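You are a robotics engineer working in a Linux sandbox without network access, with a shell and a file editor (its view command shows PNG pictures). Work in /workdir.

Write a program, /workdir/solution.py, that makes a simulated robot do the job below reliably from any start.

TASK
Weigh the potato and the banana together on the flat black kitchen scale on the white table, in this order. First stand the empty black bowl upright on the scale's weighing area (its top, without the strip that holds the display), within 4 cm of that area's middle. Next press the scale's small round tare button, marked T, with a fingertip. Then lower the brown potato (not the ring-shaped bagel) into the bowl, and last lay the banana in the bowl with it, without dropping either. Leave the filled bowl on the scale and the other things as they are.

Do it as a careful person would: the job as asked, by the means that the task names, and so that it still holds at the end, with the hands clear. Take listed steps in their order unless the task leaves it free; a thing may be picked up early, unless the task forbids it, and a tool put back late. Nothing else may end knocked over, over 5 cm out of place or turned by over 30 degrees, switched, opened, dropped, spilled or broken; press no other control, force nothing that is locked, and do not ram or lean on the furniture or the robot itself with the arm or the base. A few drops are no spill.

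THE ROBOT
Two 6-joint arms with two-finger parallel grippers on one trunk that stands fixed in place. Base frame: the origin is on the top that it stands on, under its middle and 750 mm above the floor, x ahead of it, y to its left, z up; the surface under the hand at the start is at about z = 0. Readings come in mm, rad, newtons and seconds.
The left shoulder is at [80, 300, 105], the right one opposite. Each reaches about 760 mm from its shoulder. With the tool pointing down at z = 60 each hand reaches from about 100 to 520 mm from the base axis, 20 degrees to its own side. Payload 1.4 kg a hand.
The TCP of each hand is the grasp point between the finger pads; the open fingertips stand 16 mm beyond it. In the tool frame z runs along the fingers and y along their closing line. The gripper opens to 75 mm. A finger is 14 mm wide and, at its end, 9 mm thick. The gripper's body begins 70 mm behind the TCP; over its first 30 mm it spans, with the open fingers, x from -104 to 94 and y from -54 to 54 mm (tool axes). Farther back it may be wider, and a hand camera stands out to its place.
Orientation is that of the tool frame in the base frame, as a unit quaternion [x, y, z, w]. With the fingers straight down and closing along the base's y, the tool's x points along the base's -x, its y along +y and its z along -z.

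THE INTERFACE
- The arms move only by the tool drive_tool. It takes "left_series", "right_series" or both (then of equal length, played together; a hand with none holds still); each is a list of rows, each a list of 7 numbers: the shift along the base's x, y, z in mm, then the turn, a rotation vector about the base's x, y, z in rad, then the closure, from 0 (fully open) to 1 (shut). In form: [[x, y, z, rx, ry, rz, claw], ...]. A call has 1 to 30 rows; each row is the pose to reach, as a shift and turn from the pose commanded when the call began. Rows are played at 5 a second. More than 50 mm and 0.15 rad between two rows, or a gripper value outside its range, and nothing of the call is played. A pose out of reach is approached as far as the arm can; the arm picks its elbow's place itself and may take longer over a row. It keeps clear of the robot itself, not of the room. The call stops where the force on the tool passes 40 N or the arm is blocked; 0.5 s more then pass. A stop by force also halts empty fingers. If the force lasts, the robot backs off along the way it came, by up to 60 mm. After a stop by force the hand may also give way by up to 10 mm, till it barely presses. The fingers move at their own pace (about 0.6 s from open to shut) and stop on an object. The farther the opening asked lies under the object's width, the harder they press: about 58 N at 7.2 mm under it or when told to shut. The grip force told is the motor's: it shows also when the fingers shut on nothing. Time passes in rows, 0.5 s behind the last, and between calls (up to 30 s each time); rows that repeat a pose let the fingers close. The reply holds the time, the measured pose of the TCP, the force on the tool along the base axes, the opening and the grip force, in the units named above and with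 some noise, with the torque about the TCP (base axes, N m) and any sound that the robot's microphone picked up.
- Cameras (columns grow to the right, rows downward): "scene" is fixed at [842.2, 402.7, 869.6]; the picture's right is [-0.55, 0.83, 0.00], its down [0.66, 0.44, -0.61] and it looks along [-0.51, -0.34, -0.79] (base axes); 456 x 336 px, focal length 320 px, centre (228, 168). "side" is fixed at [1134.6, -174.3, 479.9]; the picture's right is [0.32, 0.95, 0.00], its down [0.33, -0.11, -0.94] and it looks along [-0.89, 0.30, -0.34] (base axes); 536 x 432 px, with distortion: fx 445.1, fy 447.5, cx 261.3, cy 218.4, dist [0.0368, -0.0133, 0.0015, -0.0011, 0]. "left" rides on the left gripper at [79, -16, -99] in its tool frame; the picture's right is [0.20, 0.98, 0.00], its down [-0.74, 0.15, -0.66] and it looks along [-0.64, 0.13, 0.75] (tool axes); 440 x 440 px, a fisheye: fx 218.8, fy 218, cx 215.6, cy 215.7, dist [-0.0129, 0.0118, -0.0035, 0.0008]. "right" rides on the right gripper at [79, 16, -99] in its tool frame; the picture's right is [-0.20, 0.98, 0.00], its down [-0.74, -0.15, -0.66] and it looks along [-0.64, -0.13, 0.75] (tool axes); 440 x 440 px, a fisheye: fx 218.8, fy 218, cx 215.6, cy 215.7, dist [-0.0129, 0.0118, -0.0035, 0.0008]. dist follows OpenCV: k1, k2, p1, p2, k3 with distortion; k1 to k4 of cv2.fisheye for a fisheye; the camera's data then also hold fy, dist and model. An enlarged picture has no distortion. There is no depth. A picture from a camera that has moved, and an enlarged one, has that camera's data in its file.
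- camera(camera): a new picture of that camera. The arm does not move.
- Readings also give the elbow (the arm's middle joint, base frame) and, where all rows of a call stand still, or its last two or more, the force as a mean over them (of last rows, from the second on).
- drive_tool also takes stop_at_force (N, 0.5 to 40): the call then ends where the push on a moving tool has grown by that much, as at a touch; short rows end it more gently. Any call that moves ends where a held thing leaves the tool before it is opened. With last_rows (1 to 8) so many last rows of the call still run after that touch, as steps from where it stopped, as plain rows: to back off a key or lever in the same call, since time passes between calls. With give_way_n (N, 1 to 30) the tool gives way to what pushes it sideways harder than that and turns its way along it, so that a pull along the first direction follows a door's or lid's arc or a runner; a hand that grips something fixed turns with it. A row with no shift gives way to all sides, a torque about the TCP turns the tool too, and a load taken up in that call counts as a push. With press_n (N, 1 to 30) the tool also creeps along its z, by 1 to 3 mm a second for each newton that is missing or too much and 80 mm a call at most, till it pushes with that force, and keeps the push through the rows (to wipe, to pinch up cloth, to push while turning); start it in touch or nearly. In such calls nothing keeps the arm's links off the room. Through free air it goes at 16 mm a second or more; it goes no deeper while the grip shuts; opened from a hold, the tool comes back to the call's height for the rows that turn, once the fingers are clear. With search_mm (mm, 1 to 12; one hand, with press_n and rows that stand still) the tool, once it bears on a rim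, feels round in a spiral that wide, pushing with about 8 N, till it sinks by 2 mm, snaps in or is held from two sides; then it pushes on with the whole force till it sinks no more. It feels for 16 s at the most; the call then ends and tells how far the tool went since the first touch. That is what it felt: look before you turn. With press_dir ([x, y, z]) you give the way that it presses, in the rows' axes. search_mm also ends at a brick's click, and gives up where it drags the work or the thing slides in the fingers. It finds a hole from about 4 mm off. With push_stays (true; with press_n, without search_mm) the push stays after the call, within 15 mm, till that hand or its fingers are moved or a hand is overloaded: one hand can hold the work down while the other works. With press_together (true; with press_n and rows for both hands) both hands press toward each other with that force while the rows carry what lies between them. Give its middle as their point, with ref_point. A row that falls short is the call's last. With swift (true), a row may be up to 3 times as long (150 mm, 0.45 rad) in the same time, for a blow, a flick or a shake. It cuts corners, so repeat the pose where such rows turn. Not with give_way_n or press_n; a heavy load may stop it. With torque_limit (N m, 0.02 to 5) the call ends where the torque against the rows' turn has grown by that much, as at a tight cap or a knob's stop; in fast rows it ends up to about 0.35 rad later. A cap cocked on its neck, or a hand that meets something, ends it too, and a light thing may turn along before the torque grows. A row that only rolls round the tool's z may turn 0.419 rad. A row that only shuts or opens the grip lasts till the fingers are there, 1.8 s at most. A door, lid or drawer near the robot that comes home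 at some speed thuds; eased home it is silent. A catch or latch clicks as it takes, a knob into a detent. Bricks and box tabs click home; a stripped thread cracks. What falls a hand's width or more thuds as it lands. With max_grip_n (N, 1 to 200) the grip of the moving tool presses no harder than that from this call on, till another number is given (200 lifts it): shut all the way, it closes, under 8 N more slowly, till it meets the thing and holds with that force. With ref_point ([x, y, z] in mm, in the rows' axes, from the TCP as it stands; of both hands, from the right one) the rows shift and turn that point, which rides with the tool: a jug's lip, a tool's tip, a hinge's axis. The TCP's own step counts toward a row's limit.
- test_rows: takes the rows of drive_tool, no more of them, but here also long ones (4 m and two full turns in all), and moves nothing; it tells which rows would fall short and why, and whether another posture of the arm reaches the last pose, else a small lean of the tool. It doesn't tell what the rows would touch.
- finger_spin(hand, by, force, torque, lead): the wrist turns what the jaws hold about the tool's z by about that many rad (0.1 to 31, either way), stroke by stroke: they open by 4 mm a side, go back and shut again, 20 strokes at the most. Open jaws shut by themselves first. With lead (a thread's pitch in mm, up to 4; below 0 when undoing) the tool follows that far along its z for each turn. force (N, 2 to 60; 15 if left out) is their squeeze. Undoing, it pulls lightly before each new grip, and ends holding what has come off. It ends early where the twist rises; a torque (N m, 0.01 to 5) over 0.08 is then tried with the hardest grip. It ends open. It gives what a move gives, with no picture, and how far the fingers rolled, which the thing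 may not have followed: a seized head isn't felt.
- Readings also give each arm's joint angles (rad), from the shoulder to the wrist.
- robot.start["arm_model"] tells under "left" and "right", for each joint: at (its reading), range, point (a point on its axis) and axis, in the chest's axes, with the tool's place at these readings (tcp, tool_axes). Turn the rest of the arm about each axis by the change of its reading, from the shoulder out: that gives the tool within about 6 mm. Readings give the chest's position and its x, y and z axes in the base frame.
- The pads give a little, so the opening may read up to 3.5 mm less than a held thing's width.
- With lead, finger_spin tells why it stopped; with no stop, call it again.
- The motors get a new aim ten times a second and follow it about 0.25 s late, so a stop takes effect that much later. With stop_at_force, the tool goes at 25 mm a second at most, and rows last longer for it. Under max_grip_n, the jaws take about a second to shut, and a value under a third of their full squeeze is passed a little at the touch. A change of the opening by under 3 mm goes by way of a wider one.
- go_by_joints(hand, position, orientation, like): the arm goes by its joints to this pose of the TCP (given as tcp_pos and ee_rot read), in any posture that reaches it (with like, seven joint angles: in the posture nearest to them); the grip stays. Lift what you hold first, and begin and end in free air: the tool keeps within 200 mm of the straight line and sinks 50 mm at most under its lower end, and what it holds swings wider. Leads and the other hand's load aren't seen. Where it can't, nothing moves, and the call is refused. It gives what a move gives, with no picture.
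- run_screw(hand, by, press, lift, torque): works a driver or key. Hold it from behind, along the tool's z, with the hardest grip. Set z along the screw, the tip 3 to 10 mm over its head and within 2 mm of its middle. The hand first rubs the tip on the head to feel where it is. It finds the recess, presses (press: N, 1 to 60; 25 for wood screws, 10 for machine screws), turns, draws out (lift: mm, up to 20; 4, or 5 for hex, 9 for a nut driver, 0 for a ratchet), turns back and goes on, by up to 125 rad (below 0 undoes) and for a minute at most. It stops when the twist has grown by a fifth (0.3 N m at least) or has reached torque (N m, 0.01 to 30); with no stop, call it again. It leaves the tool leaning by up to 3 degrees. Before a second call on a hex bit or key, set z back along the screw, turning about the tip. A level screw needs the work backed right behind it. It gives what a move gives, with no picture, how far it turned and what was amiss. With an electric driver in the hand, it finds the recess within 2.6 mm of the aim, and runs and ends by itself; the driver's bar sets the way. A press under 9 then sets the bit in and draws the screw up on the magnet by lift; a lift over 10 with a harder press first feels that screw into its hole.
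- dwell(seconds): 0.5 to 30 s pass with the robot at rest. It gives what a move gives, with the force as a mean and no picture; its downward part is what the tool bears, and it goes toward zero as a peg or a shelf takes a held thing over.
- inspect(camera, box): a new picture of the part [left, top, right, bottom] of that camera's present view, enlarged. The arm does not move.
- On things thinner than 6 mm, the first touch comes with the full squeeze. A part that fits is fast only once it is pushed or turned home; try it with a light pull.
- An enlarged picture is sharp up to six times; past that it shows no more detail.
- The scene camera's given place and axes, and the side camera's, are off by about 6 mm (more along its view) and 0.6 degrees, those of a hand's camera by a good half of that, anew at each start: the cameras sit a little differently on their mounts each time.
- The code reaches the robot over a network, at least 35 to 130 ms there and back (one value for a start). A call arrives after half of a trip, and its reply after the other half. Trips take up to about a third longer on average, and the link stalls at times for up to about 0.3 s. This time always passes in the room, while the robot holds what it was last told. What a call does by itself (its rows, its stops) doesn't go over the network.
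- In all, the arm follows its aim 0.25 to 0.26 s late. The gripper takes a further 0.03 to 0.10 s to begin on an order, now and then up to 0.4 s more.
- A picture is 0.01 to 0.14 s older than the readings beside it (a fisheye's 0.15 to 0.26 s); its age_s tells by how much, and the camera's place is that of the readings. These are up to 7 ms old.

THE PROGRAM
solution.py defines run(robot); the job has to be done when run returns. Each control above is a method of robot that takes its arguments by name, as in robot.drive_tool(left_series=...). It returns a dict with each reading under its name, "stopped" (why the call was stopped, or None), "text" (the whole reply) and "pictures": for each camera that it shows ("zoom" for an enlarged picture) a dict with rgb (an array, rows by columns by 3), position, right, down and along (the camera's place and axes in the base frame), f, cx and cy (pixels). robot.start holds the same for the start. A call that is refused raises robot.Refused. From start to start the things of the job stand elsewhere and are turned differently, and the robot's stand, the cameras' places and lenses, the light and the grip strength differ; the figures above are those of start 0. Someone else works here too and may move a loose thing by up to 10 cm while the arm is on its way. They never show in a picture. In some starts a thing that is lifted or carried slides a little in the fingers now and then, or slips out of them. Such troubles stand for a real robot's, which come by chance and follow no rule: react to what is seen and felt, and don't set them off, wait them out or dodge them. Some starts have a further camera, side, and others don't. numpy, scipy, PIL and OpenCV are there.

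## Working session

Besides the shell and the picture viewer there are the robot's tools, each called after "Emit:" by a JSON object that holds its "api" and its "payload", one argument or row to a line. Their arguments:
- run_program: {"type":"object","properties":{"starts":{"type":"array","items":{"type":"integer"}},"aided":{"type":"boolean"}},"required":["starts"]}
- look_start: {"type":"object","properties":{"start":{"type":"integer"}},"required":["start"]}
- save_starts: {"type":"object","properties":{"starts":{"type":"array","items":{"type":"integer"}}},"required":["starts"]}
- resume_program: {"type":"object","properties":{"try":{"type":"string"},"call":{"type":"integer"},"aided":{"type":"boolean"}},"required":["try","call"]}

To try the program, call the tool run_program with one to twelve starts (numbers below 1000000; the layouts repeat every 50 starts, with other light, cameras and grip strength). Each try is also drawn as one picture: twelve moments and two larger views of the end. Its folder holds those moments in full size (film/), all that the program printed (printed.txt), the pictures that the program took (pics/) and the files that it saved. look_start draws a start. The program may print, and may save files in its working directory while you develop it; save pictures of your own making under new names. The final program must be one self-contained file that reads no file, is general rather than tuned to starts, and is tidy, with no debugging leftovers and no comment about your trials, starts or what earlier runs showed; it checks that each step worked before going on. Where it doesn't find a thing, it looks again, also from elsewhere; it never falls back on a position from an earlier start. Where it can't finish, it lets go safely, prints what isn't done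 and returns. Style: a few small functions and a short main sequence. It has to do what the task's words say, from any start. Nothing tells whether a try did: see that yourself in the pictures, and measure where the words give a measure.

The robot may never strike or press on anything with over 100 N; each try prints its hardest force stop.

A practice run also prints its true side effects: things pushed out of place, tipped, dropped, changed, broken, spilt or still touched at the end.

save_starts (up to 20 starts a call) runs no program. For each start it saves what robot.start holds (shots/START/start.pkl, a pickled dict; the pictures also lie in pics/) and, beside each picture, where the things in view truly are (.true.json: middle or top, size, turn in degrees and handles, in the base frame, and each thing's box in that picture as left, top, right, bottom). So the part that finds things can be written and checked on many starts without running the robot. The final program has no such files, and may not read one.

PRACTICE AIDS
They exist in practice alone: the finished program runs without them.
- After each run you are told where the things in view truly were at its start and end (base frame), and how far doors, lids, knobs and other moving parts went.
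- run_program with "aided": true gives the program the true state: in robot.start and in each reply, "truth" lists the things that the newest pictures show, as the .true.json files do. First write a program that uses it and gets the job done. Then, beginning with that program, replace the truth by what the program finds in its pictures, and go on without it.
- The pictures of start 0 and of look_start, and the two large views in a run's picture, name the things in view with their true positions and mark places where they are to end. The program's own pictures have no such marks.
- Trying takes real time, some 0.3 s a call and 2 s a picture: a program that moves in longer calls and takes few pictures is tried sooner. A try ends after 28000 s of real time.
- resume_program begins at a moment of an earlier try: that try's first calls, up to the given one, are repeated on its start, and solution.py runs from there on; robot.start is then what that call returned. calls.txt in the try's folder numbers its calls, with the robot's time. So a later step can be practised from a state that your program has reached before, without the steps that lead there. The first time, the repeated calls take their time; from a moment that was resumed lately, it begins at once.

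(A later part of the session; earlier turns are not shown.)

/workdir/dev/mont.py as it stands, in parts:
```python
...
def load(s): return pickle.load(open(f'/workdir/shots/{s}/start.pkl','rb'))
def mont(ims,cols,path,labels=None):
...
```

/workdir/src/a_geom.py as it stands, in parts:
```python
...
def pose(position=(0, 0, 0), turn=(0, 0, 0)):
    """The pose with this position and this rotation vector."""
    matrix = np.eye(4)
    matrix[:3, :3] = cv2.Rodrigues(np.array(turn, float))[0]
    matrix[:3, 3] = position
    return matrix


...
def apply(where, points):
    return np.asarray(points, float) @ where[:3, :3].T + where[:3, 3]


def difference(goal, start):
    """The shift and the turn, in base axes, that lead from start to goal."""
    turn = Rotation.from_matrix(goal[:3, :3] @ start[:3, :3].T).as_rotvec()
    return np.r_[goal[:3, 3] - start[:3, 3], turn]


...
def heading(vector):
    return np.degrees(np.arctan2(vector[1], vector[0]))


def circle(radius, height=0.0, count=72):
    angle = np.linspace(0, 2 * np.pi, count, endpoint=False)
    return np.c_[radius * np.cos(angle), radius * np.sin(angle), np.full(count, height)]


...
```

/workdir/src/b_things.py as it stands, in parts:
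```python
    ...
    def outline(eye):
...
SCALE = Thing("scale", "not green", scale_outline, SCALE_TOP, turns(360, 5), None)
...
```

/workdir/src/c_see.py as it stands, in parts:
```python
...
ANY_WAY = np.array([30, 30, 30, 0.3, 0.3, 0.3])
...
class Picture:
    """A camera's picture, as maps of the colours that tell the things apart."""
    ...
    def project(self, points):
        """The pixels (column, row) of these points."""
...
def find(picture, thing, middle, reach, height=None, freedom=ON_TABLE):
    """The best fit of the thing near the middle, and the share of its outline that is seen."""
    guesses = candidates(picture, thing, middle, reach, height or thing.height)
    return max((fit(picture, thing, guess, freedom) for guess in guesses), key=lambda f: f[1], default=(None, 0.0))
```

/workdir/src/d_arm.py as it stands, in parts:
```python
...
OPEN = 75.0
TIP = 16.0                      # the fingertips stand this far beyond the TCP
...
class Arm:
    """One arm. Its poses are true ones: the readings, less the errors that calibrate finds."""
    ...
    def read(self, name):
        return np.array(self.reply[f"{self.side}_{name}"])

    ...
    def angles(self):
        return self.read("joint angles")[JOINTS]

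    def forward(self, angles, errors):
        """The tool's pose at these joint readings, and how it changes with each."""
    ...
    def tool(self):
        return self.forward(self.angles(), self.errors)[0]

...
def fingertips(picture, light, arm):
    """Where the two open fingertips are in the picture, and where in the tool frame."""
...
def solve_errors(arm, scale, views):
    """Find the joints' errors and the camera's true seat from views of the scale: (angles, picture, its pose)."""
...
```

```bash
cd /workdir && for s in 1 3 4 8; do echo == $s; cat runs/006_start$s/notes.txt; done; python3 - <<'E'
import pickle,numpy as np
np.set_printoptions(suppress=True, linewidth=200, precision=1)
L=pickle.load(open('runs/006_start1/log.pkl','rb'))
for i,(n,k,r) in enumerate(L):
    if n=='drive_tool':
        side='left' if 'left_series' in k else 'right'
        print(i,side,len(k[side+'_series']),np.array(k[side+'_series'][-1][:3]),r[side+'_tcp_pos'],r[side+'_contact_force'],r['stopped'],'|',r['text'].split('\n')[0][:150])
E
```

```text
== 1
[4] calib view 0.77 [10.4 -4.3 -0.7  0.   0.  -0. ]
[6] calib view 0.72 [10.   0.7 -0.6  0.   0.1 -0. ]
[8] calib view 0.68 [ 0.5  1.6 -3.2  0.   0.1 -0. ]
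[8] tips [[278.9 198.9]
 [160.2 179.1]]
[8] calib left 3.36 [-0.1  0.2 -0.8 -2.8  0.3  1.7] [-19.7  13.4] [ 81.4 -19.3 -99.9]
[14]    !! drive_tool stopped in row 7 (left hand): the force on the tool changed by as much as was asked; the commanded pose now lies on the row's line, as far along as the tool got []
[14] TOUCH left [427.4  42.7  18. ] low 2.4 [ 5.4 -2.5  0.7] [-1.7  1.1 -0.5]
[19]    !! drive_tool stopped in row 8 (left hand): the force on the tool changed by as much as was asked; the commanded pose now lies on the row's line, as far along as the tool got []
[19] TOUCH left [287.4 212.5   0. ] low 0.5 [ 1.7 -1.2  0.9] [ 0.7 -0.5  1.4]
[25]    !! drive_tool stopped in row 8 (left hand): the force on the tool changed by as much as was asked; the commanded pose now lies on the row's line, as far along as the tool got []
[25] TOUCH left [487.4 432.5   0. ] low 1.2 [ 0.   0.6 -0.3] [-4.7 -0.9  0.4]
[30] calib view 0.76 [ 1.6 -1.8 11.8  0.  -0.1  0. ]
[32] calib view 0.70 [ 2.2 -9.7  5.6  0.  -0.   0. ]
[34] calib view 0.73 [ 7.3 -6.8 11.   0.  -0.   0. ]
[34] tips [[277.6 173. ]
 [151.  195. ]]
[34] calib right 3.71 [-0.6  0.1  0.9  1.5  0.3  1.2] [-2.5 13.1] [ 74.   16.7 -94.1]
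[38]    !! drive_tool stopped in row 3 (right hand): the force on the tool changed by as much as was asked; the commanded pose now lies on the row's line, as far along as the tool got []
[38] TOUCH right [427.4  42.7  18. ] low 14.9 [-3.6 -3.6 -0.6] [-1.4 -1.1 -0.2]
[44] TOUCH right [ 227.4 -267.5    0. ] low 34.2 [-0.2 -0.5  0.5] [-0.9 -0.9  1.1]
[49]    !! drive_tool stopped in row 11 (right hand): the force on the tool changed by as much as was asked; the commanded pose now lies on the row's line, as far along as the tool got []
[49] TOUCH right [ 487.4 -187.5    0. ] low -2.8 [ 5.   0.3 -0.3] [-3.5 -1.6  0.7]
== 3
[4] calib view 0.75 [ 5.7 10.2  6.9 -0.   0.  -0. ]
[6] calib view 0.70 [ 1.1 11.8  4.9 -0.   0.  -0. ]
[8] calib view 0.73 [-1.8  6.6  5.7 -0.   0.  -0. ]
[8] tips [[281.5 196.5]
 [155.2 174.3]]
[8] calib left 3.06 [ 0.2  0.   0.1 -0.1  0.6  0.5] [-4.5 -5.9] [ 74.8 -17.7 -93.9]
[13]    !! drive_tool stopped in row 8 (left hand): the force on the tool changed by as much as was asked; the commanded pose now lies on the row's line, as far along as the tool got []
[13] TOUCH left [377.2 -27.3  18. ] low 1.6 [-2.2  3.1 -0.4] [-0.8  1.1 -0.2]
[19] TOUCH left [227.2 312.5   0. ] low 43.8 [0.2 0.4 1.8] [ 1.1 -1.5 -0.7]
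[25]    !! drive_tool stopped in row 3 (left hand): the force on the tool changed by as much as was asked; the commanded pose now lies on the row's line, as far along as the tool got []
[25] TOUCH left [487.2 412.5   0. ] low 14.6 [2.9 0.8 1.2] [-1.8 -0.1 -1.2]
[30] calib view 0.72 [-7.4  3.   2.4  0.   0.1 -0. ]
[32] calib view 0.68 [-6.1 -4.  -1.2  0.   0.1  0. ]
[34] calib view 0.69 [-3.5 -7.7 -4.7 -0.   0.1  0. ]
[34] tips [[280.6 170.8]
 [157.4 192.5]]
[34] calib right 1.86 [ 1.2 -0.2 -0.5 -2.8  3.7  1. ] [-14.8  -5.6] [ 75.6  13.6 -98.3]
[39]    !! drive_tool stopped in row 8 (right hand): the force on the tool changed by as much as was asked; the commanded pose now lies on the row's line, as far along as the tool got []
[39] TOUCH right [377.2 -27.3  18. ] low 2.8 [0.3 0.3 0.5] [-2.  -1.5 -0.5]
[45] TOUCH right [ 227.2 -327.5    0. ] low 26.3 [1.7 0.  2.5] [2.  0.1 3.6]
[50]    !! drive_tool stopped in row 8 (right hand): the force on the tool changed by as much as was asked; the commanded pose now lies on the row's line, as far along as the tool got []
[50] TOUCH right [ 487.2 -207.5    0. ] low 2.4 [0.  0.1 0.1] [-4.2 -1.4  0.8]
== 4
[4] calib view 0.74 [10.7  4.  -3.5  0.   0.  -0.1]
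[6] calib view 0.75 [11.2  2.4 -1.9 -0.   0.  -0.1]
[8] calib view 0.80 [10.3 -1.   0.3 -0.   0.  -0.1]
[8] tips [[268.  192.9]
 [146.5 172.3]]
[8] calib left 4.35 [ 0.3 -0.  -0.1 -0.8  1.7  3.1] [-17.2  -1.2] [  78.1  -10.8 -100.1]
[13]    !! drive_tool stopped in row 3 (left hand): the force on the tool changed by as much as was asked; the commanded pose now lies on the row's line, as far along as the tool got []
[13] TOUCH left [419.7 -20.7  18. ] low 15.1 [-1.3  0.7  0.9] [-2.1  1.9 -1. ]
[19]    !! drive_tool stopped in row 9 (left hand): the force on the tool changed by as much as was asked; the commanded pose now lies on the row's line, as far along as the tool got []
[19] TOUCH left [249.7 279.3   0. ] low -0.5 [-0.2 -0.1 -0.6] [0.5 0.9 2.2]
[24]    !! drive_tool stopped in row 9 (left hand): the force on the tool changed by as much as was asked; the commanded pose now lies on the row's line, as far along as the tool got []
[24] TOUCH left [449.7 419.3   0. ] low -0.2 [2.8 1.2 0.5] [-3.4 -0.5  1.1]
[29] calib view 0.85 [11.4 -7.4 -5.3 -0.  -0.   0.1]
[31] calib view 0.75 [23.4 -2.   1.6 -0.  -0.   0.1]
[33] calib view 0.84 [26.2 10.4  6.1 -0.  -0.   0.1]
[33] tips None
[33] calib right 1.64 [-1.1 -0.1  0.3 -0.1 -1.8  4.8] [-13.3  -5. ] [  80.5   20.1 -100.6]
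[39]    !! drive_tool stopped in row 7 (right hand): the force on the tool changed by as much as was asked; the commanded pose now lies on the row's line, as far along as the tool got []
[39] TOUCH right [419.7 -20.7  18. ] low 3.8 [4.2 4.8 1.4] [-5.8 -4.9 -1.4]
[44]    !! drive_tool stopped in row 8 (right hand): the force on the tool changed by as much as was asked; the commanded pose now lies on the row's line, as far along as the tool got []
[44] TOUCH right [ 249.7 -400.7    0. ] low -0.2 [ 3.2 -2.3  1.1] [-1.6 -0.6  1.6]
[50]    !! drive_tool stopped in row 9 (right hand): the force on the tool changed by as much as was asked; the commanded pose now lies on the row's line, as far along as the tool got []
[50] TOUCH right [ 479.7 -200.7    0. ] low -0.4 [4.6 0.7 1.5] [3.4 0.7 3. ]
== 8
[4] calib view 0.79 [ 2.2 25.   1.5  0.1  0.   0.1]
[6] calib view 0.62 [-1.1 21.4  1.   0.1  0.   0.1]
[8] calib view 0.73 [-2.3 20.4 -0.9  0.   0.1  0.1]
[8] tips [[277.3 197.8]
 [158.6 176.2]]
[8] calib left 1.72 [ 0.9 -0.3 -0.  -2.6 -0.7 -2.3] [-6. -7.] [ 80.5 -18.3 -99.9]
[13]    !! drive_tool stopped in row 8 (left hand): the force on the tool changed by as much as was asked; the commanded pose now lies on the row's line, as far along as the tool got []
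[13] TOUCH left [221.7 110.7  18. ] low 0.7 [-1.1  1.3  0.1] [-2.1 -0.1  0.2]
[19]    !! drive_tool stopped in row 3 (left hand): the force on the tool changed by as much as was asked; the commanded pose now lies on the row's line, as far along as the tool got []
[19] TOUCH left [431.7 410.5   0. ] low 13.5 [-0.8 -0.1 -1. ] [ 0.7 -0.2 -0.5]
[24] calib view 0.62 [-0.2 -0.9 -0.8  0.   0.  -0. ]
[26] calib view 0.77 [ 3.1  4.2  0.1 -0.   0.  -0. ]
[28] calib view 0.90 [ 1.2 10.5 -0.  -0.   0.  -0. ]
[28] tips [[265.6 181.1]
 [139.6 198.8]]
[28] calib right 7.31 [-0.5 -1.   0.6  0.3  1.2 -0.5] [-5.3 -2.8] [ 78.3  24.  -94.9]
[33]    !! drive_tool stopped in row 5 (right hand): the force on the tool changed by as much as was asked; the commanded pose now lies on the row's line, as far along as the tool got []
[33] TOUCH right [221.7 110.7  18. ] low 7.9 [-1.7 -4.7 -0.9] [1.  3.9 0.7]
[38] TOUCH right [ 231.7 -289.5    0. ] low 10.5 [-1.   0.3  0.4] [1.  0.2 1.2]
[43]    !! drive_tool stopped in row 7 (right hand): the force on the tool changed by as much as was asked; the commanded pose now lies on the row's line, as far along as the tool got []
[43] TOUCH right [ 461.7 -289.5    0. ] low 3.7 [-2.4 -0.4 -0.2] [-1.8 -0.5  1. ]
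1 left 4 [-67.    3.   17.3] [331.4, 299.8, 148.6] [2.8, 0.9, 1.9] None | clock: 2.8
2 left 17 [  95.8 -301.9  -40.2] [425.9, -1.5, 111.4] [-4.2, 3.1, -1.8] None | clock: 6.8
4 left 11 [38.5 18.8 -3.4] [463.8, 17.4, 106.6] [3.0, -2.3, 1.4] None | clock: 10.7
6 left 11 [ 6.  40.8  1.7] [470.6, 58.3, 106.8] [-0.6, 0.4, -1.5] None | clock: 14.5
8 left 3 [0. 0. 0.] [469.7, 57.5, 106.7] [3.7, -1.8, 1.2] None | clock: 17.3
9 left 11 [-34.7 -19.8  20. ] [436.8, 37.4, 127.8] [-6.4, 3.9, -2.2] None | clock: 20.2
10 left 4 [ -1.8   0.8 -76.6] [433.8, 38.7, 54.1] [-0.1, -0.1, 0.8] None | clock: 21.6
11 left 2 [ 1.4 -0.5 -2.7] [434.9, 37.8, 50.4] [0.5, -0.4, 0.1] None | clock: 22.7
12 left 2 [-0.4 -0.4  1.5] [435.3, 37.7, 48.9] [5.4, -2.5, 0.7] None | clock: 23.7
13 left 11 [ -0.3  -0.4 -27.3] [433.8, 38.2, 35.7] [-1.7, 1.1, -0.5] stopped in row 7 (left hand): the force on the tool changed by as much as was asked; the commanded pose now lies on the row's line, as far along as the tool got | clock: 25.8
14 left 5 [ 1.5 -0.6 90.8] [436.6, 36.9, 125.2] [-1.4, 1.1, -1.6] None | clock: 27.4
15 left 9 [-144.2  167.6    3. ] [292.7, 204.2, 130.9] [3.8, -2.4, 1.7] None | clock: 29.9
16 left 5 [ -0.8   1.5 -97.8] [290.9, 207.5, 34.3] [0.4, -0.1, 1.9] None | clock: 31.5
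17 left 2 [ 1.4 -2.4 -0.9] [292.1, 206.0, 32.7] [1.7, -1.2, 0.9] None | clock: 32.6
18 left 11 [ -0.4  -0.8 -28.9] [292.8, 203.7, 15.5] [0.7, -0.5, 1.4] stopped in row 8 (left hand): the force on the tool changed by as much as was asked; the commanded pose now lies on the row's line, as far along as the tool got | clock: 34.8
19 left 5 [ -0.1   1.2 112.4] [291.5, 203.8, 124.6] [0.3, 0.3, -1.5] None | clock: 36.5
20 left 11 [201.8 211.4   2.2] [493.7, 415.0, 131.2] [-4.7, -2.1, -2.0] None | clock: 39.4
21 left 5 [ -1.8   0.1 -98. ] [490.9, 414.6, 34.5] [-0.9, -0.7, 1.9] None | clock: 41.0
22 left 2 [ 1.8  0.5 -1. ] [491.5, 415.4, 32.4] [-4.8, -1.7, -0.4] None | clock: 42.0
23 left 2 [ 1.4 -0.4  1.6] [493.9, 415.7, 32.5] [0.0, 0.6, -0.3] None | clock: 43.1
24 left 11 [ -1.8  -0.7 -28.8] [493.5, 415.0, 15.9] [-4.7, -0.9, 0.4] stopped in row 8 (left hand): the force on the tool changed by as much as was asked; the commanded pose now lies on the row's line, as far along as the tool got | clock: 45.4
25 left 5 [ -0.6  -0.4 110.1] [492.5, 414.5, 124.1] [3.2, 1.1, 0.1] None | clock: 47.0
26 left 8 [-157.5 -127.5   26.8] [335.4, 287.1, 150.9] [4.0, 0.6, 1.2] None | clock: 49.3
27 right 4 [-69.6  -2.1  19.8] [329.9, -299.2, 150.5] [3.3, -0.3, 0.8] None | clock: 50.8
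28 right 14 [141.3 332.5 -42.5] [473.1, 32.6, 108.3] [-5.3, -4.9, -1.9] None | clock: 54.3
30 right 11 [-12.9  41.3  -0.3] [456.8, 74.2, 104.9] [4.4, 3.5, 1.3] None | clock: 58.1
32 right 11 [-35.4  13.1   3.6] [423.5, 88.2, 110.2] [4.9, 5.9, 1.5] None | clock: 62.0
34 right 3 [0. 0. 0.] [423.9, 88.5, 112.4] [-1.6, -1.7, 0.4] None | clock: 65.0
35 right 11 [  9.4 -49.1  24.4] [433.2, 38.4, 136.9] [-3.8, -3.5, -3.3] None | clock: 67.9
36 right 4 [  0.3   0.7 -79.2] [432.8, 39.7, 57.7] [-3.6, -3.6, -0.6] None | clock: 69.3
37 right 11 [  1.4   0.1 -29.3] [432.7, 40.5, 55.2] [-1.4, -1.1, -0.2] stopped in row 3 (right hand): the force on the tool changed by as much as was asked; the commanded pose now lies on the row's line, as far along as the tool got | clock: 70.5
38 right 4 [ 0.9 -1.8 82.3] [435.1, 36.5, 134.8] [4.1, 4.3, 2.3] None | clock: 72.1
39 right 14 [-195.9 -314.2   -0.2] [239.0, -280.0, 135.2] [0.7, -0.5, -0.3] None | clock: 75.5
40 right 5 [  2.3   2.3 -95.5] [238.4, -274.4, 56.4] [0.6, -1.5, 2.3] None | clock: 77.0
41 right 2 [  3.   -3.1 -16.7] [238.8, -274.1, 55.2] [-0.1, 0.0, 1.1] None | clock: 77.9
42 right 2 [  2.2  -3.3 -16.1] [238.7, -274.1, 55.2] [-0.2, -0.5, 0.5] None | clock: 78.7
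43 right 17 [  2.8  -3.2 -46.3] [238.7, -274.1, 55.2] [-0.9, -0.9, 1.1] None | clock: 79.6
44 right 4 [ 0.6 -3.5 79.1] [240.5, -278.1, 133.5] [-1.3, 1.0, -2.5] None | clock: 81.0
45 right 11 [256.8  83.8   1. ] [501.1, -194.5, 135.8] [-7.3, -2.6, -2.0] None | clock: 83.9
46 right 5 [ -1.2   0.3 -95.5] [495.1, -193.2, 37.3] [6.4, 2.0, 1.4] None | clock: 85.5
47 right 2 [ 4.6 -0.8  3.1] [500.2, -194.1, 41.6] [5.0, 0.3, -0.3] None | clock: 86.5
48 right 12 [ -0.1   0.8 -31.3] [500.7, -193.7, 19.2] [-3.5, -1.6, 0.7] stopped in row 11 (right hand): the force on the tool changed by as much as was asked; the commanded pose now lies on the row's line, as far along as the tool got | clock: 89.4
49 right 5 [ -3.   -0.9 115.8] [497.7, -194.0, 134.8] [-6.4, -1.9, -3.0] None | clock: 91.1
50 right 8 [-155.7 -116.9   17.7] [344.3, -311.8, 150.8] [3.8, -0.4, 0.9] None | clock: 93.4
```

```bash
cd /workdir && python3 - <<'E'
import pickle,numpy as np
np.set_printoptions(suppress=True, linewidth=200, precision=2)
L=pickle.load(open('runs/006_start1/log.pkl','rb'))
for i in (40,41,42,43,44):
    n,k,r=L[i]
    print(i,r['text']);print()
print(L[0][2]['arm_model']['right'])
print(L[0][2].keys())
print(L[3][2].keys(), L[3][2]['text'])
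E
```

```text
40 clock: 77.0
left_tcp_pos: [335.1, 287.1, 150.9]
left_ee_rot: [0.017, 1.0, 0.0, -0.026]
left_contact_force: [0.2, 0.4, 0.9]
left_moment: [0.01, 0.0, -0.01]
left_opening: 0.1
left_grip_force: 35.9
left_joint angles: [0.044, 0.234, 0.0, 1.471, 1.489, 1.569, 0.01]
left_elbow: [142.5, 296.7, 361.8]
right_tcp_pos: [238.4, -274.4, 56.4]
right_ee_rot: [-0.115, 0.987, 0.01, 0.11]
right_contact_force: [0.6, -1.5, 2.3]
right_moment: [-0.03, 0.03, 0.03]
right_opening: 0.1
right_grip_force: 36.9
right_joint angles: [0.15, -0.375, 0.0, 2.388, 0.909, 1.557, -0.082]
right_elbow: [-12.6, -311.3, 352.3]
right hand out of reach, approached as far as the arm can: row 4 (row 4: the arm would meet the robot's body; short by 15.0 mm and 0.0 rad)
right joints allow a turn about the tool's z of: [2.269, -2.094]
chest position: [-0.1, -0.1, 104.9]
chest axes: [[1.0, 0.0, 0.0], [0.0, 1.0, 0.0], [0.0, 0.0, 1.0]]

41 clock: 77.9
left_tcp_pos: [335.1, 287.1, 150.9]
left_ee_rot: [0.017, 1.0, 0.0, -0.026]
left_contact_force: [0.9, 0.2, -0.4]
left_moment: [0.02, 0.03, 0.04]
left_opening: 0.1
left_grip_force: 36.1
left_joint angles: [0.044, 0.234, 0.0, 1.471, 1.489, 1.569, 0.01]
left_elbow: [142.5, 296.7, 361.8]
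right_tcp_pos: [238.8, -274.1, 55.2]
right_ee_rot: [-0.116, 0.987, 0.011, 0.109]
right_contact_force: [-0.1, 0.0, 1.1]
right_moment: [-0.04, 0.04, 0.03]
right_opening: 0.1
right_grip_force: 36.3
right_joint angles: [0.15, -0.372, 0.0, 2.389, 0.904, 1.557, -0.08]
right_elbow: [-12.1, -311.8, 349.3]
right hand out of reach, approached as far as the arm can: row 1 (row 1: the arm would meet the robot's body; short by 16.0 mm and 0.017 rad)
right joints allow a turn about the tool's z of: [2.269, -2.094]
chest position: [-0.1, -0.1, 104.9]
chest axes: [[1.0, 0.0, 0.0], [0.0, 1.0, 0.0], [0.0, 0.0, 1.0]]

42 clock: 78.7
left_tcp_pos: [335.1, 287.1, 150.9]
left_ee_rot: [0.017, 1.0, 0.0, -0.026]
left_contact_force: [1.2, -0.4, 0.3]
left_moment: [0.0, 0.0, -0.02]
left_opening: 0.1
left_grip_force: 36.3
left_joint angles: [0.044, 0.234, 0.0, 1.471, 1.489, 1.569, 0.01]
left_elbow: [142.5, 296.7, 361.8]
right_tcp_pos: [238.7, -274.1, 55.2]
right_ee_rot: [-0.116, 0.987, 0.011, 0.109]
right_contact_force: [-0.2, -0.5, 0.5]
right_moment: [-0.02, 0.02, 0.04]
right_opening: 0.1
right_grip_force: 35.8
right_joint angles: [0.15, -0.372, 0.0, 2.389, 0.904, 1.557, -0.08]
right_elbow: [-12.1, -311.8, 349.3]
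right hand out of reach, approached as far as the arm can: row 1 (row 1: the arm would meet the robot's body; short by 16.0 mm and 0.0 rad)
right joints allow a turn about the tool's z of: [2.269, -2.094]
chest position: [-0.1, -0.1, 104.9]
chest axes: [[1.0, 0.0, 0.0], [0.0, 1.0, 0.0], [0.0, 0.0, 1.0]]

43 clock: 79.6
left_tcp_pos: [335.1, 287.1, 150.9]
left_ee_rot: [0.017, 1.0, 0.0, -0.026]
left_contact_force: [0.0, 0.9, 0.6]
left_moment: [0.02, 0.01, -0.02]
left_opening: 0.1
left_grip_force: 36.0
left_joint angles: [0.044, 0.234, 0.0, 1.471, 1.489, 1.569, 0.01]
left_elbow: [142.5, 296.7, 361.8]
right_tcp_pos: [238.7, -274.1, 55.2]
right_ee_rot: [-0.116, 0.987, 0.011, 0.109]
right_contact_force: [-0.9, -0.9, 1.1]
right_moment: [-0.05, 0.01, 0.01]
right_opening: 0.1
right_grip_force: 35.9
right_joint angles: [0.15, -0.372, 0.0, 2.389, 0.904, 1.557, -0.08]
right_elbow: [-12.1, -311.8, 349.3]
right hand out of reach, approached as far as the arm can: row 1 (row 1: the arm would meet the robot's body; short by 4.0 mm and 0.0 rad)
right joints allow a turn about the tool's z of: [2.269, -2.094]
chest position: [-0.1, -0.1, 104.9]
chest axes: [[1.0, 0.0, 0.0], [0.0, 1.0, 0.0], [0.0, 0.0, 1.0]]

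44 clock: 81.0
left_tcp_pos: [335.1, 287.1, 150.9]
left_ee_rot: [0.017, 1.0, 0.0, -0.026]
left_contact_force: [0.5, -0.3, 0.7]
left_moment: [0.02, -0.02, 0.0]
left_opening: 0.1
left_grip_force: 35.7
left_joint angles: [0.044, 0.234, 0.0, 1.471, 1.489, 1.569, 0.01]
left_elbow: [142.5, 296.7, 361.8]
right_tcp_pos: [240.5, -278.1, 133.5]
right_ee_rot: [-0.107, 0.988, 0.01, 0.108]
right_contact_force: [-1.3, 1.0, -2.5]
right_moment: [-0.01, -0.04, -0.05]
right_opening: 0.1
right_grip_force: 35.9
right_joint angles: [0.127, -0.379, 0.0, 2.08, 1.223, 1.555, -0.087]
right_elbow: [-15.3, -310.5, 351.5]
right joints allow a turn about the tool's z of: [2.443, -2.094]
chest position: [-0.1, -0.1, 104.9]
chest axes: [[1.0, 0.0, 0.0], [0.0, 1.0, 0.0], [0.0, 0.0, 1.0]]

{'at': [0.00401, 0.43424, 0.0, 1.2699, 1.4303, 1.56504, 0.00733], 'range': [[-2.58309, 3.01942], [-1.53589, 2.05949], [0.0, 0.0], [0.03491, 3.05433], [-1.53589, 1.53589], [0.03491, 3.10669], [-2.05949, 2.05949]], 'point': [[60.0, -300.0, -40.9], [80.0, -299.9, 0.0], [80.0, -299.9, 0.0], [191.1, -299.4, 239.5], [441.9, -298.4, 266.4], [481.9, -298.3, 192.7], [442.7, -298.3, 157.1]], 'axis': [[0.0, 0.0, 1.0], [-0.004, 1.0, 0.0], [0.0, 0.0, 0.0], [-0.004, 1.0, 0.0], [-0.004, 1.0, 0.0], [-1.0, -0.004, -0.0072], [0.0072, 0.0058, -1.0]], 'slides': [False, False, False, False, False, False, False], 'tcp': [399.6, -297.3, 25.8], 'tool_axes': [[-1.0, 0.0033, -0.0071], [0.0032, 1.0, 0.0058], [0.0072, 0.0058, -1.0]]}
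dict_keys(['stopped', 'text', 'clock', 'left_tcp_pos', 'left_ee_rot', 'left_contact_force', 'left_moment', 'left_opening', 'left_grip_force', 'left_joint angles', 'left_elbow', 'right_tcp_pos', 'right_ee_rot', 'right_contact_force', 'right_moment', 'right_opening', 'right_grip_force', 'right_joint angles', 'right_elbow', 'chest position', 'chest axes', 'truth', 'pictures', 'arm_model'])
dict_keys(['stopped', 'text', 'taken', 'truth', 'pictures']) taken
```

```bash
cd /workdir && cat dev/tcal.py | head -60; cat dev/mont.py; grep -l test_rows runs/*/calls.txt; python3 - <<'E'
import pickle,numpy as np
L=pickle.load(open('/workdir/runs/006_start1/log.pkl','rb'))
for t in L[0][2]['truth']: print(t)
E
```

```text
import sys,os,time,pickle; sys.path.insert(0,'dev')
exec(''.join(open(f'src/{f}').read() for f in ['a_geom.py','b_things.py','c_see.py','d_arm.py']))
from types import SimpleNamespace as NS
np.set_printoptions(suppress=True,linewidth=200,precision=1)
for s in (1,2,6,7,4,8):
    L=pickle.load(open(f'runs/004_start{s}/log.pkl','rb'))
    T={t['name']:t for t in L[0][1]['truth']}; sc=T['kitchen scale']
    S,sh=find(Picture(L[0][1]['pictures']['scene']),SCALE,(330,0),300)
    off=S[:3,3]-[*sc['centre'][:2],18]
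    for h in('left','right'):
        A=Arm(NS(start=L[0][1]),h); V=[]; m0=A.mount.copy()
        for t,r in L:
            if h+'_tcp_pos' in r: A.reply=r
            if t=='open' and h in r['pictures']: op=(A.angles(),Picture(r['pictures'][h]))
            if t=='view' and h in r['pictures']:
                p=Picture(r['pictures'][h]); p.pose=A.tool()@A.mount
                w,sh=find(p,SCALE,S[:3,3],60,freedom=ANY_WAY)
                V.append((A.angles(),p,w,sh))
        use=[V[i][:3] for i in (3,4,5) if V[i][3]>.5]
        rms=solve_errors(A,S,use)
        E=[difference(A.forward(q,A.errors)[0]@A.mount@inv(p.pose)@w,S) for q,p,w,sh in V]
        print(s,h,'share',np.array([v[3] for v in V])*100//1,'rms %.1f'%rms,np.degrees(A.errors[:6]),A.errors[6:],'true shift',off[:2],'seat',(A.mount-m0)[:3,3])
        print('     dxy',np.array([norm(e[:2]) for e in E]),'dz',np.array([e[2] for e in E]),'rot',np.degrees([norm(e[3:]) for e in E]),end=' ')
        q,p=op; p.pose=A.forward(q,A.errors)[0]@A.mount
        for th,n in((BOWL,'takeout bowl'),(POTATO,'potato')):
            c=np.array(T[n]['centre'])+off
            if abs(c[1]-p.pose[1,3])<160:
                w,sh=find(p,th,c,50)
                if w is not None: print(th.name,(w[:2,3]-c[:2]),'%.2f'%sh,end=' ')
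                if w is not None and th is BOWL: print('z',fit(p,th,w,np.array([30,30,30,1e-4,1e-4,.1]))[0][2,3].round(1),end='')
        print()
import sys,pickle,numpy as np,cv2
def load(s): return pickle.load(open(f'/workdir/shots/{s}/start.pkl','rb'))
def mont(ims,cols,path,labels=None):
    h=max(i.shape[0] for i in ims); w=max(i.shape[1] for i in ims)
    rows=(len(ims)+cols-1)//cols
    out=np.zeros((rows*h,cols*w,3),np.uint8)
    for k,i in enumerate(ims):
        if i.ndim==2: i=np.dstack([i]*3)
        i=np.ascontiguousarray(i).copy()
        if labels: cv2.putText(i,str(labels[k]),(4,18),0,0.6,(255,0,0),2)
        out[k//cols*h:k//cols*h+i.shape[0],k%cols*w:k%cols*w+i.shape[1]]=i
    cv2.imwrite(path,out[...,::-1])
if __name__=='__main__':
    cam=sys.argv[1]; ss=[int(a) for a in sys.argv[3:]]
    ims=[load(s)['pictures'][cam]['rgb'] for s in ss]
    mont(ims,4,sys.argv[2],ss)
runs/005_start6/calls.txt
{'name': 'takeout bowl', 'centre': [240.0, 309.0, 35.0], 'size': [171.0, 171.0, 70.0], 'yaw': 125.0, 'tilt': 0, 'foot_top_z': [0.0, 70.0]}
{'name': 'kitchen scale pan', 'top': [412.0, 30.0, 18.0], 'size': [146.0, 140.0], 'yaw': 90.0}
{'name': 'kitchen scale tare button', 'centre': [516.0, 85.0, 19.0], 'handles': [[516.0, 85.0, 21.0]], 'moves': 'slides', 'axis': [0.0, 0.0, -1.0], 'now': -0.0, 'shut_open': [0.0, 2.0]}
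{'name': 'potato', 'centre': [358.0, -155.0, 24.0], 'size': [85.0, 61.0, 48.0], 'yaw': -81.0, 'tilt': 0, 'foot_top_z': [0.0, 48.0]}
{'name': 'banana', 'centre': [205.0, 108.0, 16.0], 'corners': [[144.0, 52.0, 18.0], [304.0, 98.0, 16.0], [263.0, 128.0, 14.0], [143.0, 90.0, 13.0]], 'top_z': 35.0}
{'name': 'wide usb plug', 'centre': [404.0, -338.0, 3.0], 'size': [36.0, 15.0, 7.0], 'yaw': 40.0, 'tilt': 0, 'foot_top_z': [0.0, 7.0]}
{'name': 'cross screwdriver', 'centre': [340.0, -510.0, 15.0], 'size': [204.0, 34.0, 31.0], 'yaw': -172.0, 'tilt': 0, 'foot_top_z': [0.0, 31.0], 'handles': [[396.0, -502.0, 15.0]]}
{'name': 'raisin bagel', 'centre': [240.0, -93.0, 19.0], 'corners': [[257.0, -142.0, 15.0], [289.0, -69.0, 16.0], [219.0, -45.0, 21.0], [192.0, -113.0, 21.0]], 'top_z': 42.0}
{'name': 'kitchen scale', 'centre': [430.0, 30.0, 9.0], 'size': [170.0, 220.0, 18.0], 'yaw': 90.0, 'tilt': 0, 'foot_top_z': [0.0, 18.0]}
{'name': 'chilli', 'centre': [241.0, 22.0, 9.0], 'size': [110.0, 37.0, 18.0], 'yaw': 180.0, 'tilt': 1, 'foot_top_z': [-1.0, 19.0]}
{'name': 'long usb cable', 'centre': [112.0, -420.0, 2.0], 'corners': [[-86.0, -474.0, 2.0], [390.0, -350.0, 2.0], [390.0, -350.0, 2.0], [-88.0, -365.0, 2.0]], 'top_z': 2.0}
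{'name': 'carrot', 'centre': [360.0, 650.0, 16.0], 'size': [167.0, 33.0, 32.0], 'yaw': -105.0, 'tilt': 0, 'foot_top_z': [0.0, 32.0]}
{'name': 'apple', 'centre': [230.0, 590.0, 33.0], 'size': [75.0, 75.0, 65.0], 'yaw': -150.0, 'tilt': 0, 'foot_top_z': [0.0, 65.0]}
{'name': 'laptop power button', 'centre': [280.0, -629.0, 9.0], 'handles': [[280.0, -628.0, 9.0]], 'moves': 'slides', 'axis': [0.0, -1.0, 0.0], 'now': -0.0, 'shut_open': [0.0, 2.0]}
{'name': 'onion', 'centre': [120.0, 550.0, 39.0], 'size': [74.0, 74.0, 78.0], 'yaw': -170.0, 'tilt': 0, 'foot_top_z': [0.0, 78.0]}
```

```bash
cd /workdir && cat > dev/lib.py <<'E'
import sys,os,time,pickle,glob; sys.path.insert(0,'/workdir/dev')
for _f in sorted(glob.glob('/workdir/src/[a-y]_*.py')): exec(compile(open(_f).read(),_f,'exec'))
from types import SimpleNamespace as NS
from mont import mont,load
np.set_printoptions(suppress=True,linewidth=200,precision=1)
def note(*a): pass
def log(d): return pickle.load(open(glob.glob(f'/workdir/runs/{d}*')[0]+'/log.pkl' if not os.path.exists(f'/workdir/runs/{d}') else f'/workdir/runs/{d}/log.pkl','rb'))
def draw(p,items,k=1,im=None):
    im=cv2.resize(p.data['rgb'],None,fx=k,fy=k,interpolation=cv2.INTER_CUBIC) if im is None else im
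    for th,w,c in items:
        if w is None: continue
        pts=th.outline(apply(inv(w),p.pose[:3,3]))[0] if hasattr(th,'outline') else th
        for u,v in p.project(apply(w,pts)):
            if abs(u)<1e4 and abs(v)<1e4: cv2.circle(im,(int((u+.5)*k*16-8),int((v+.5)*k*16-8)),16,c,-1,cv2.LINE_AA,4)
    return im
E
cat > dev/tcal2.py <<'E'
from lib import *
ims=[];lab=[]
for s in (1,3,4,8):
    L=log(f'006_start{s}')
    T={t['name']:t for t in L[0][2]['truth']}; sc=T['kitchen scale']
    S,sh=find(Picture(L[0][2]['pictures']['scene']),SCALE,(330,0),300)
    print(s,'scene off',S[:2,3]-sc['centre'][:2],heading(S[:3,0]))
    for h in('left','right'):
        A=Arm(NS(start=L[0][2]),h); V=[]; m0=A.mount.copy()
        for n,k,r in L:
            if h+'_tcp_pos' in r: A.reply=r
            if n=='camera' and h in r['pictures']:
                p=Picture(r['pictures'][h]); p.pose=A.tool()@A.mount
                w,sh=find(p,SCALE,S[:3,3],60,freedom=ANY_WAY)
                V.append((A.angles(),p,w))
                if s in(4,8): ims.append(draw(p,[(SCALE,w,(255,0,0))])); lab.append(f'{s}{h} {sh:.2f}')
        rms=solve_errors(A,S,V)
        print(s,h,'rms %.1f'%rms,np.degrees(A.errors[:6]),A.errors[6:],'seat',(A.mount-m0)[:3,3])
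        for q,p,w in V:
            e=difference(A.forward(q,A.errors)[0]@A.mount@inv(p.pose)@w,S); e0=difference(w,S)
            print('      res',e[:3],np.degrees(e[3:]),'   raw',e0[:3],np.degrees(e0[3:]),'q',np.degrees(q))
mont(ims,3,'view/a.png',lab)
E
cd dev && python3 tcal2.py; mv view/a.png ../view/ 2>/dev/null; ls
```

```text
1 scene off [-2.6 12.7] 0.51802415501799
1 left rms 3.4 [-0.1  0.2 -0.8 -2.8  0.3  1.7] [-19.7  13.4] seat [ 2.9 -3.8 -0.3]
      res [-0.5 -0.4  0.6] [-0.  -0.1 -0.4]    raw [10.4 -4.4 -0.7] [ 2.5  2.2 -2. ] q [ 44.1  44.   46.8  76.9  91.4 -50.5]
      res [0.9 0.1 0.1] [-0.2  0.2  0.1]    raw [10.   0.6 -0.6] [ 2.1  2.8 -1.5] q [35.  54.7 27.6 82.  89.9 -0.5]
      res [-0.2  0.2 -0.4] [0.4 1.  0.3]    raw [ 0.5  1.6 -3.2] [ 2.   4.1 -1.3] q [26.1 44.8 46.5 76.7 89.3 50.7]
1 right rms 3.7 [-0.6  0.1  0.9  1.5  0.3  1.2] [-2.5 13.1] seat [-6.6  0.2  6.3]
      res [1.2 0.9 1.8] [ 0.3 -0.6 -0.1]    raw [ 1.6 -1.8 11.8] [ 1.8 -2.7  1.9] q [34.8 55.5 27.6 77.  89.  50.7]
      res [-0.3 -1.8 -2.6] [-0.2  0.3  0.3]    raw [ 2.2 -9.7  5.6] [ 1.3 -1.6  2.3] q [43.2 55.8 28.2 69.1 89.7  0.5]
      res [-0.9  0.6  0.8] [-0.9 -0.3  0.1]    raw [ 7.3 -6.8 11. ] [ 0.8 -1.9  2.1] q [ 50.8  54.4  29.4  75.6  90.8 -51.4]
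3 scene off [-2.8 -7.3] 0.7616229032020652
3 left rms 3.1 [ 0.2  0.   0.1 -0.1  0.6  0.5] [-4.5 -5.9] seat [-4.6 -1.2  6.2]
      res [-0.3 -0.1  1. ] [-0.3 -0.1 -0.4]    raw [ 5.7 10.2  6.9] [-0.7  0.3 -0.9] q [ 54.6  47.5  40.7  79.6  91.  -50.4]
      res [ 0.1  0.4 -0.1] [-0.8  0.3  0. ]    raw [ 1.1 11.8  4.9] [-1.1  0.6 -0.5] q [46.  49.  39.2 72.3 90.  -0.6]
      res [ 0.2 -0.2 -0.9] [0.1 0.5 0.3]    raw [-1.8  6.6  5.7] [-0.3  0.8 -0.2] q [37.3 47.5 40.9 79.2 89.5 50.7]
3 right rms 1.9 [ 1.2 -0.2 -0.5 -2.8  3.7  1. ] [-14.8  -5.6] seat [-2. -2.  2.]
      res [-0.6  0.3 -0.8] [-0.1  0.5 -0.6]    raw [-7.4  3.   2.4] [ 1.   5.4 -0.1] q [31.4 41.  52.2 79.  89.3 50. ]
      res [ 0.5 -0.5 -0.1] [0.7 0.5 0.2]    raw [-6.1 -4.  -1.2] [0.8 5.4 0.9] q [40.5 45.9 42.9 79.2 90.   0.3]
      res [0.3 0.3 1.1] [0.6 0.3 0.2]    raw [-3.5 -7.7 -4.7] [-0.   5.3  0.6] q [ 50.1  40.4  53.9  77.8  90.4 -50.1]
4 scene off [-10.3  -0.7] -0.0029424127959179706
4 left rms 4.3 [ 0.3 -0.  -0.1 -0.8  1.7  3.1] [-17.2  -1.2] seat [-1.5  5.5 -0.3]
      res [-0.3 -0.1  0.4] [ 0.1 -0.  -0.2]    raw [10.7  4.  -3.5] [ 0.5  1.3 -3.4] q [ 50.2  51.5  34.2  77.9  91.5 -51.2]
      res [0.7 0.3 0. ] [-0.5  0.2 -0.2]    raw [11.2  2.4 -1.9] [-0.2  1.2 -3.6] q [41.7 54.2 29.8 72.2 89.8 -0.4]
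      res [-0.1 -0.1 -0.3] [0.1 0.5 0.3]    raw [10.3 -1.   0.3] [-0.2  1.7 -3. ] q [33.4 52.3 33.4 78.4 89.1 51.2]
4 right rms 1.6 [-1.1 -0.1  0.3 -0.1 -1.8  4.8] [-13.3  -5. ] seat [ 2.7  5.1 -0. ]
      res [-0.  -0.1 -1.7] [ 0.2  0.6 -0.1]    raw [11.4 -7.4 -5.3] [-2.1 -0.9  5.3] q [29.1 47.5 40.6 79.9 89.4 50.5]
      res [0.  0.3 0.5] [0.6 0.3 0.2]    raw [23.4 -2.   1.6] [-2.  -1.8  5.2] q [37.8 48.7 39.7 72.3 89.8  0.6]
      res [ 0.1 -0.2  1.2] [ 0.2 -0.   0.2]    raw [26.2 10.4  6.1] [-1.7 -2.   5.6] q [ 46.4  47.5  40.7  79.2  90.4 -50.9]
8 scene off [ 1.7 -9.3] 179.49634724221943
8 left rms 1.7 [ 0.9 -0.3 -0.  -2.6 -0.7 -2.3] [-6. -7.] seat [ 1.5 -2.4 -0.5]
      res [0.3 0.3 0.7] [ 0.2 -0.1 -0.2]    raw [ 2.2 25.   1.5] [3.1 0.8 3. ] q [ 64.7  -0.4 108.5  64.   90.9 -47.4]
      res [-0.4 -0.5 -0.4] [0.1 0.1 0.2]    raw [-1.1 21.4  1. ] [2.8 1.9 3.4] q [49.4  7.7 99.5 65.  90.2 -0.8]
      res [ 0.2  0.4 -0.1] [-0.6  0.3  0. ]    raw [-2.3 20.4 -0.9] [1.4 2.8 3.2] q [ 34.8  -0.2 108.5  63.8  89.2  47.9]
8 right rms 7.3 [-0.5 -1.   0.6  0.3  1.2 -0.5] [-5.3 -2.8] seat [-2.3  8.2  5.3]
      res [ 3.1 -1.7 -0.7] [-0.5  1.   0.1]    raw [-0.2 -0.9 -0.8] [ 0.3  2.3 -0.5] q [59.7 42.2 50.6 75.5 89.5 50.1]
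      res [0.  1.6 1.2] [-1.3  0.3 -0. ]    raw [3.2 4.2 0.1] [-0.7  1.9 -0.6] q [68.3 51.4 33.  79.7 89.5  0.7]
      res [-3.   0.1  0.1] [-0.5 -0.1  0.1]    raw [ 1.2 10.5 -0. ] [-0.3  1.5 -0.5] q [ 77.5  41.6  52.5  73.9  90.7 -50.5]
base.py
build.sh
harness.py
kin.py
lay.py
lib.py
mont.py
pnp.py
t1.py
t2.py
t3.py
t4.py
tcal.py
tcal2.py
tscene.py
x1.py
```

```bash
cd /workdir && cat > dev/tcal2.py <<'E'
from lib import *
ims=[];lab=[]
for s in (1,3,4,8):
    L=log(f'006_start{s}')
    T={t['name']:t for t in L[0][2]['truth']}; sc=T['kitchen scale']
    S,sh=find(Picture(L[0][2]['pictures']['scene']),SCALE,(330,0),300)
    for h in('left','right'):
        A=Arm(NS(start=L[0][2]),h); V=[]; m0=A.mount.copy()
        for n,k,r in L:
            if h+'_tcp_pos' in r: A.reply=r
            if n=='camera' and h in r['pictures']:
                p=Picture(r['pictures'][h]); p.pose=A.tool()@A.mount
                w,sh=find(p,SCALE,S[:3,3],60,freedom=ANY_WAY)
                V.append((A.angles(),p,w))
        p=V[0][1]; light=np.max([v[1].light for v in V],axis=0)
        tips=fingertips(p,light,A)
        corners=np.array([[5.9, side * (OPEN / 2 + 2), TIP - 0.5] for side in (1, -1)])
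        e0=p.project(apply(p.pose@inv(m0),corners))
        rms=solve_errors(A,S,V)
        e1=p.project(apply(p.pose@inv(A.mount),corners))
        print(s,h,'open',A.reply[h+'_opening'] if h+'_opening' in A.reply else '', 'nominal',e0.ravel(),'seen-nominal',tips and (tips[0]-e0).ravel(),'seen-fit',tips and (tips[0]-e1).ravel(), p.data['f'],p.data['cx'],p.data['cy'])
        im=cv2.resize(np.clip(light*200,0,255).astype(np.uint8),None,fx=4,fy=4,interpolation=cv2.INTER_CUBIC); im=np.dstack([im]*3)
        for pts,c in((e0,(0,0,255)),(e1,(0,255,0)),(tips[0] if tips else [],(255,0,0))):
            for u,v in pts: cv2.circle(im,(int(u*4+2),int(v*4+2)),3,c,-1)
        ims.append(im[150*4:240*4,115*4:315*4]); lab.append(f'{s}{h}')
mont(ims,2,'/workdir/view/a.png',lab)
E
cd dev && python3 tcal2.py
```

```text
1 left open 0.1 nominal [274.5 195.2 153.9 174.4] seen-nominal [4.4 3.8 6.3 4.8] seen-fit [ 0.1 -0.3 -0.1  0.2] 218.8 215.6 215.7
1 right open 0.1 nominal [275.4 177.2 156.3 197.5] seen-nominal [ 2.2 -4.2 -5.4 -2.5] seen-fit [-0.  -0.1 -0.1  0.1] 218.8 215.6 215.7
3 left open 0.1 nominal [275.2 196.  155.4 175.6] seen-nominal [ 6.4  0.5 -0.2 -1.2] seen-fit [ 0.1  0.2 -0.1 -0.2] 218.8 215.6 215.7
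3 right open 0.0 nominal [276.7 172.8 156.1 193.8] seen-nominal [ 4.  -2.   1.3 -1.2] seen-fit [ 0.1 -0.2  0.1  0.2] 218.8 215.6 215.7
4 left open 0.0 nominal [275.2 196.9 155.3 176. ] seen-nominal [-7.3 -4.  -8.8 -3.8] seen-fit [ 0.  -0.1 -0.1  0. ] 218.8 215.6 215.7
4 right open 0.0 nominal [277.6 173.  157.1 193.4] seen-nominal None seen-fit None 218.8 215.6 215.7
8 left open 0.1 nominal [275.2 195.8 154.7 175.2] seen-nominal [2.1 2.  3.9 1. ] seen-fit [-0.1  0.4  0.2 -0.4] 218.8 215.6 215.7
8 right open 0.1 nominal [277.3 176.6 158.  197.1] seen-nominal [-11.7   4.5 -18.4   1.8] seen-fit [ 1.   0.4 -2.7 -1.6] 218.8 215.6 215.7
```

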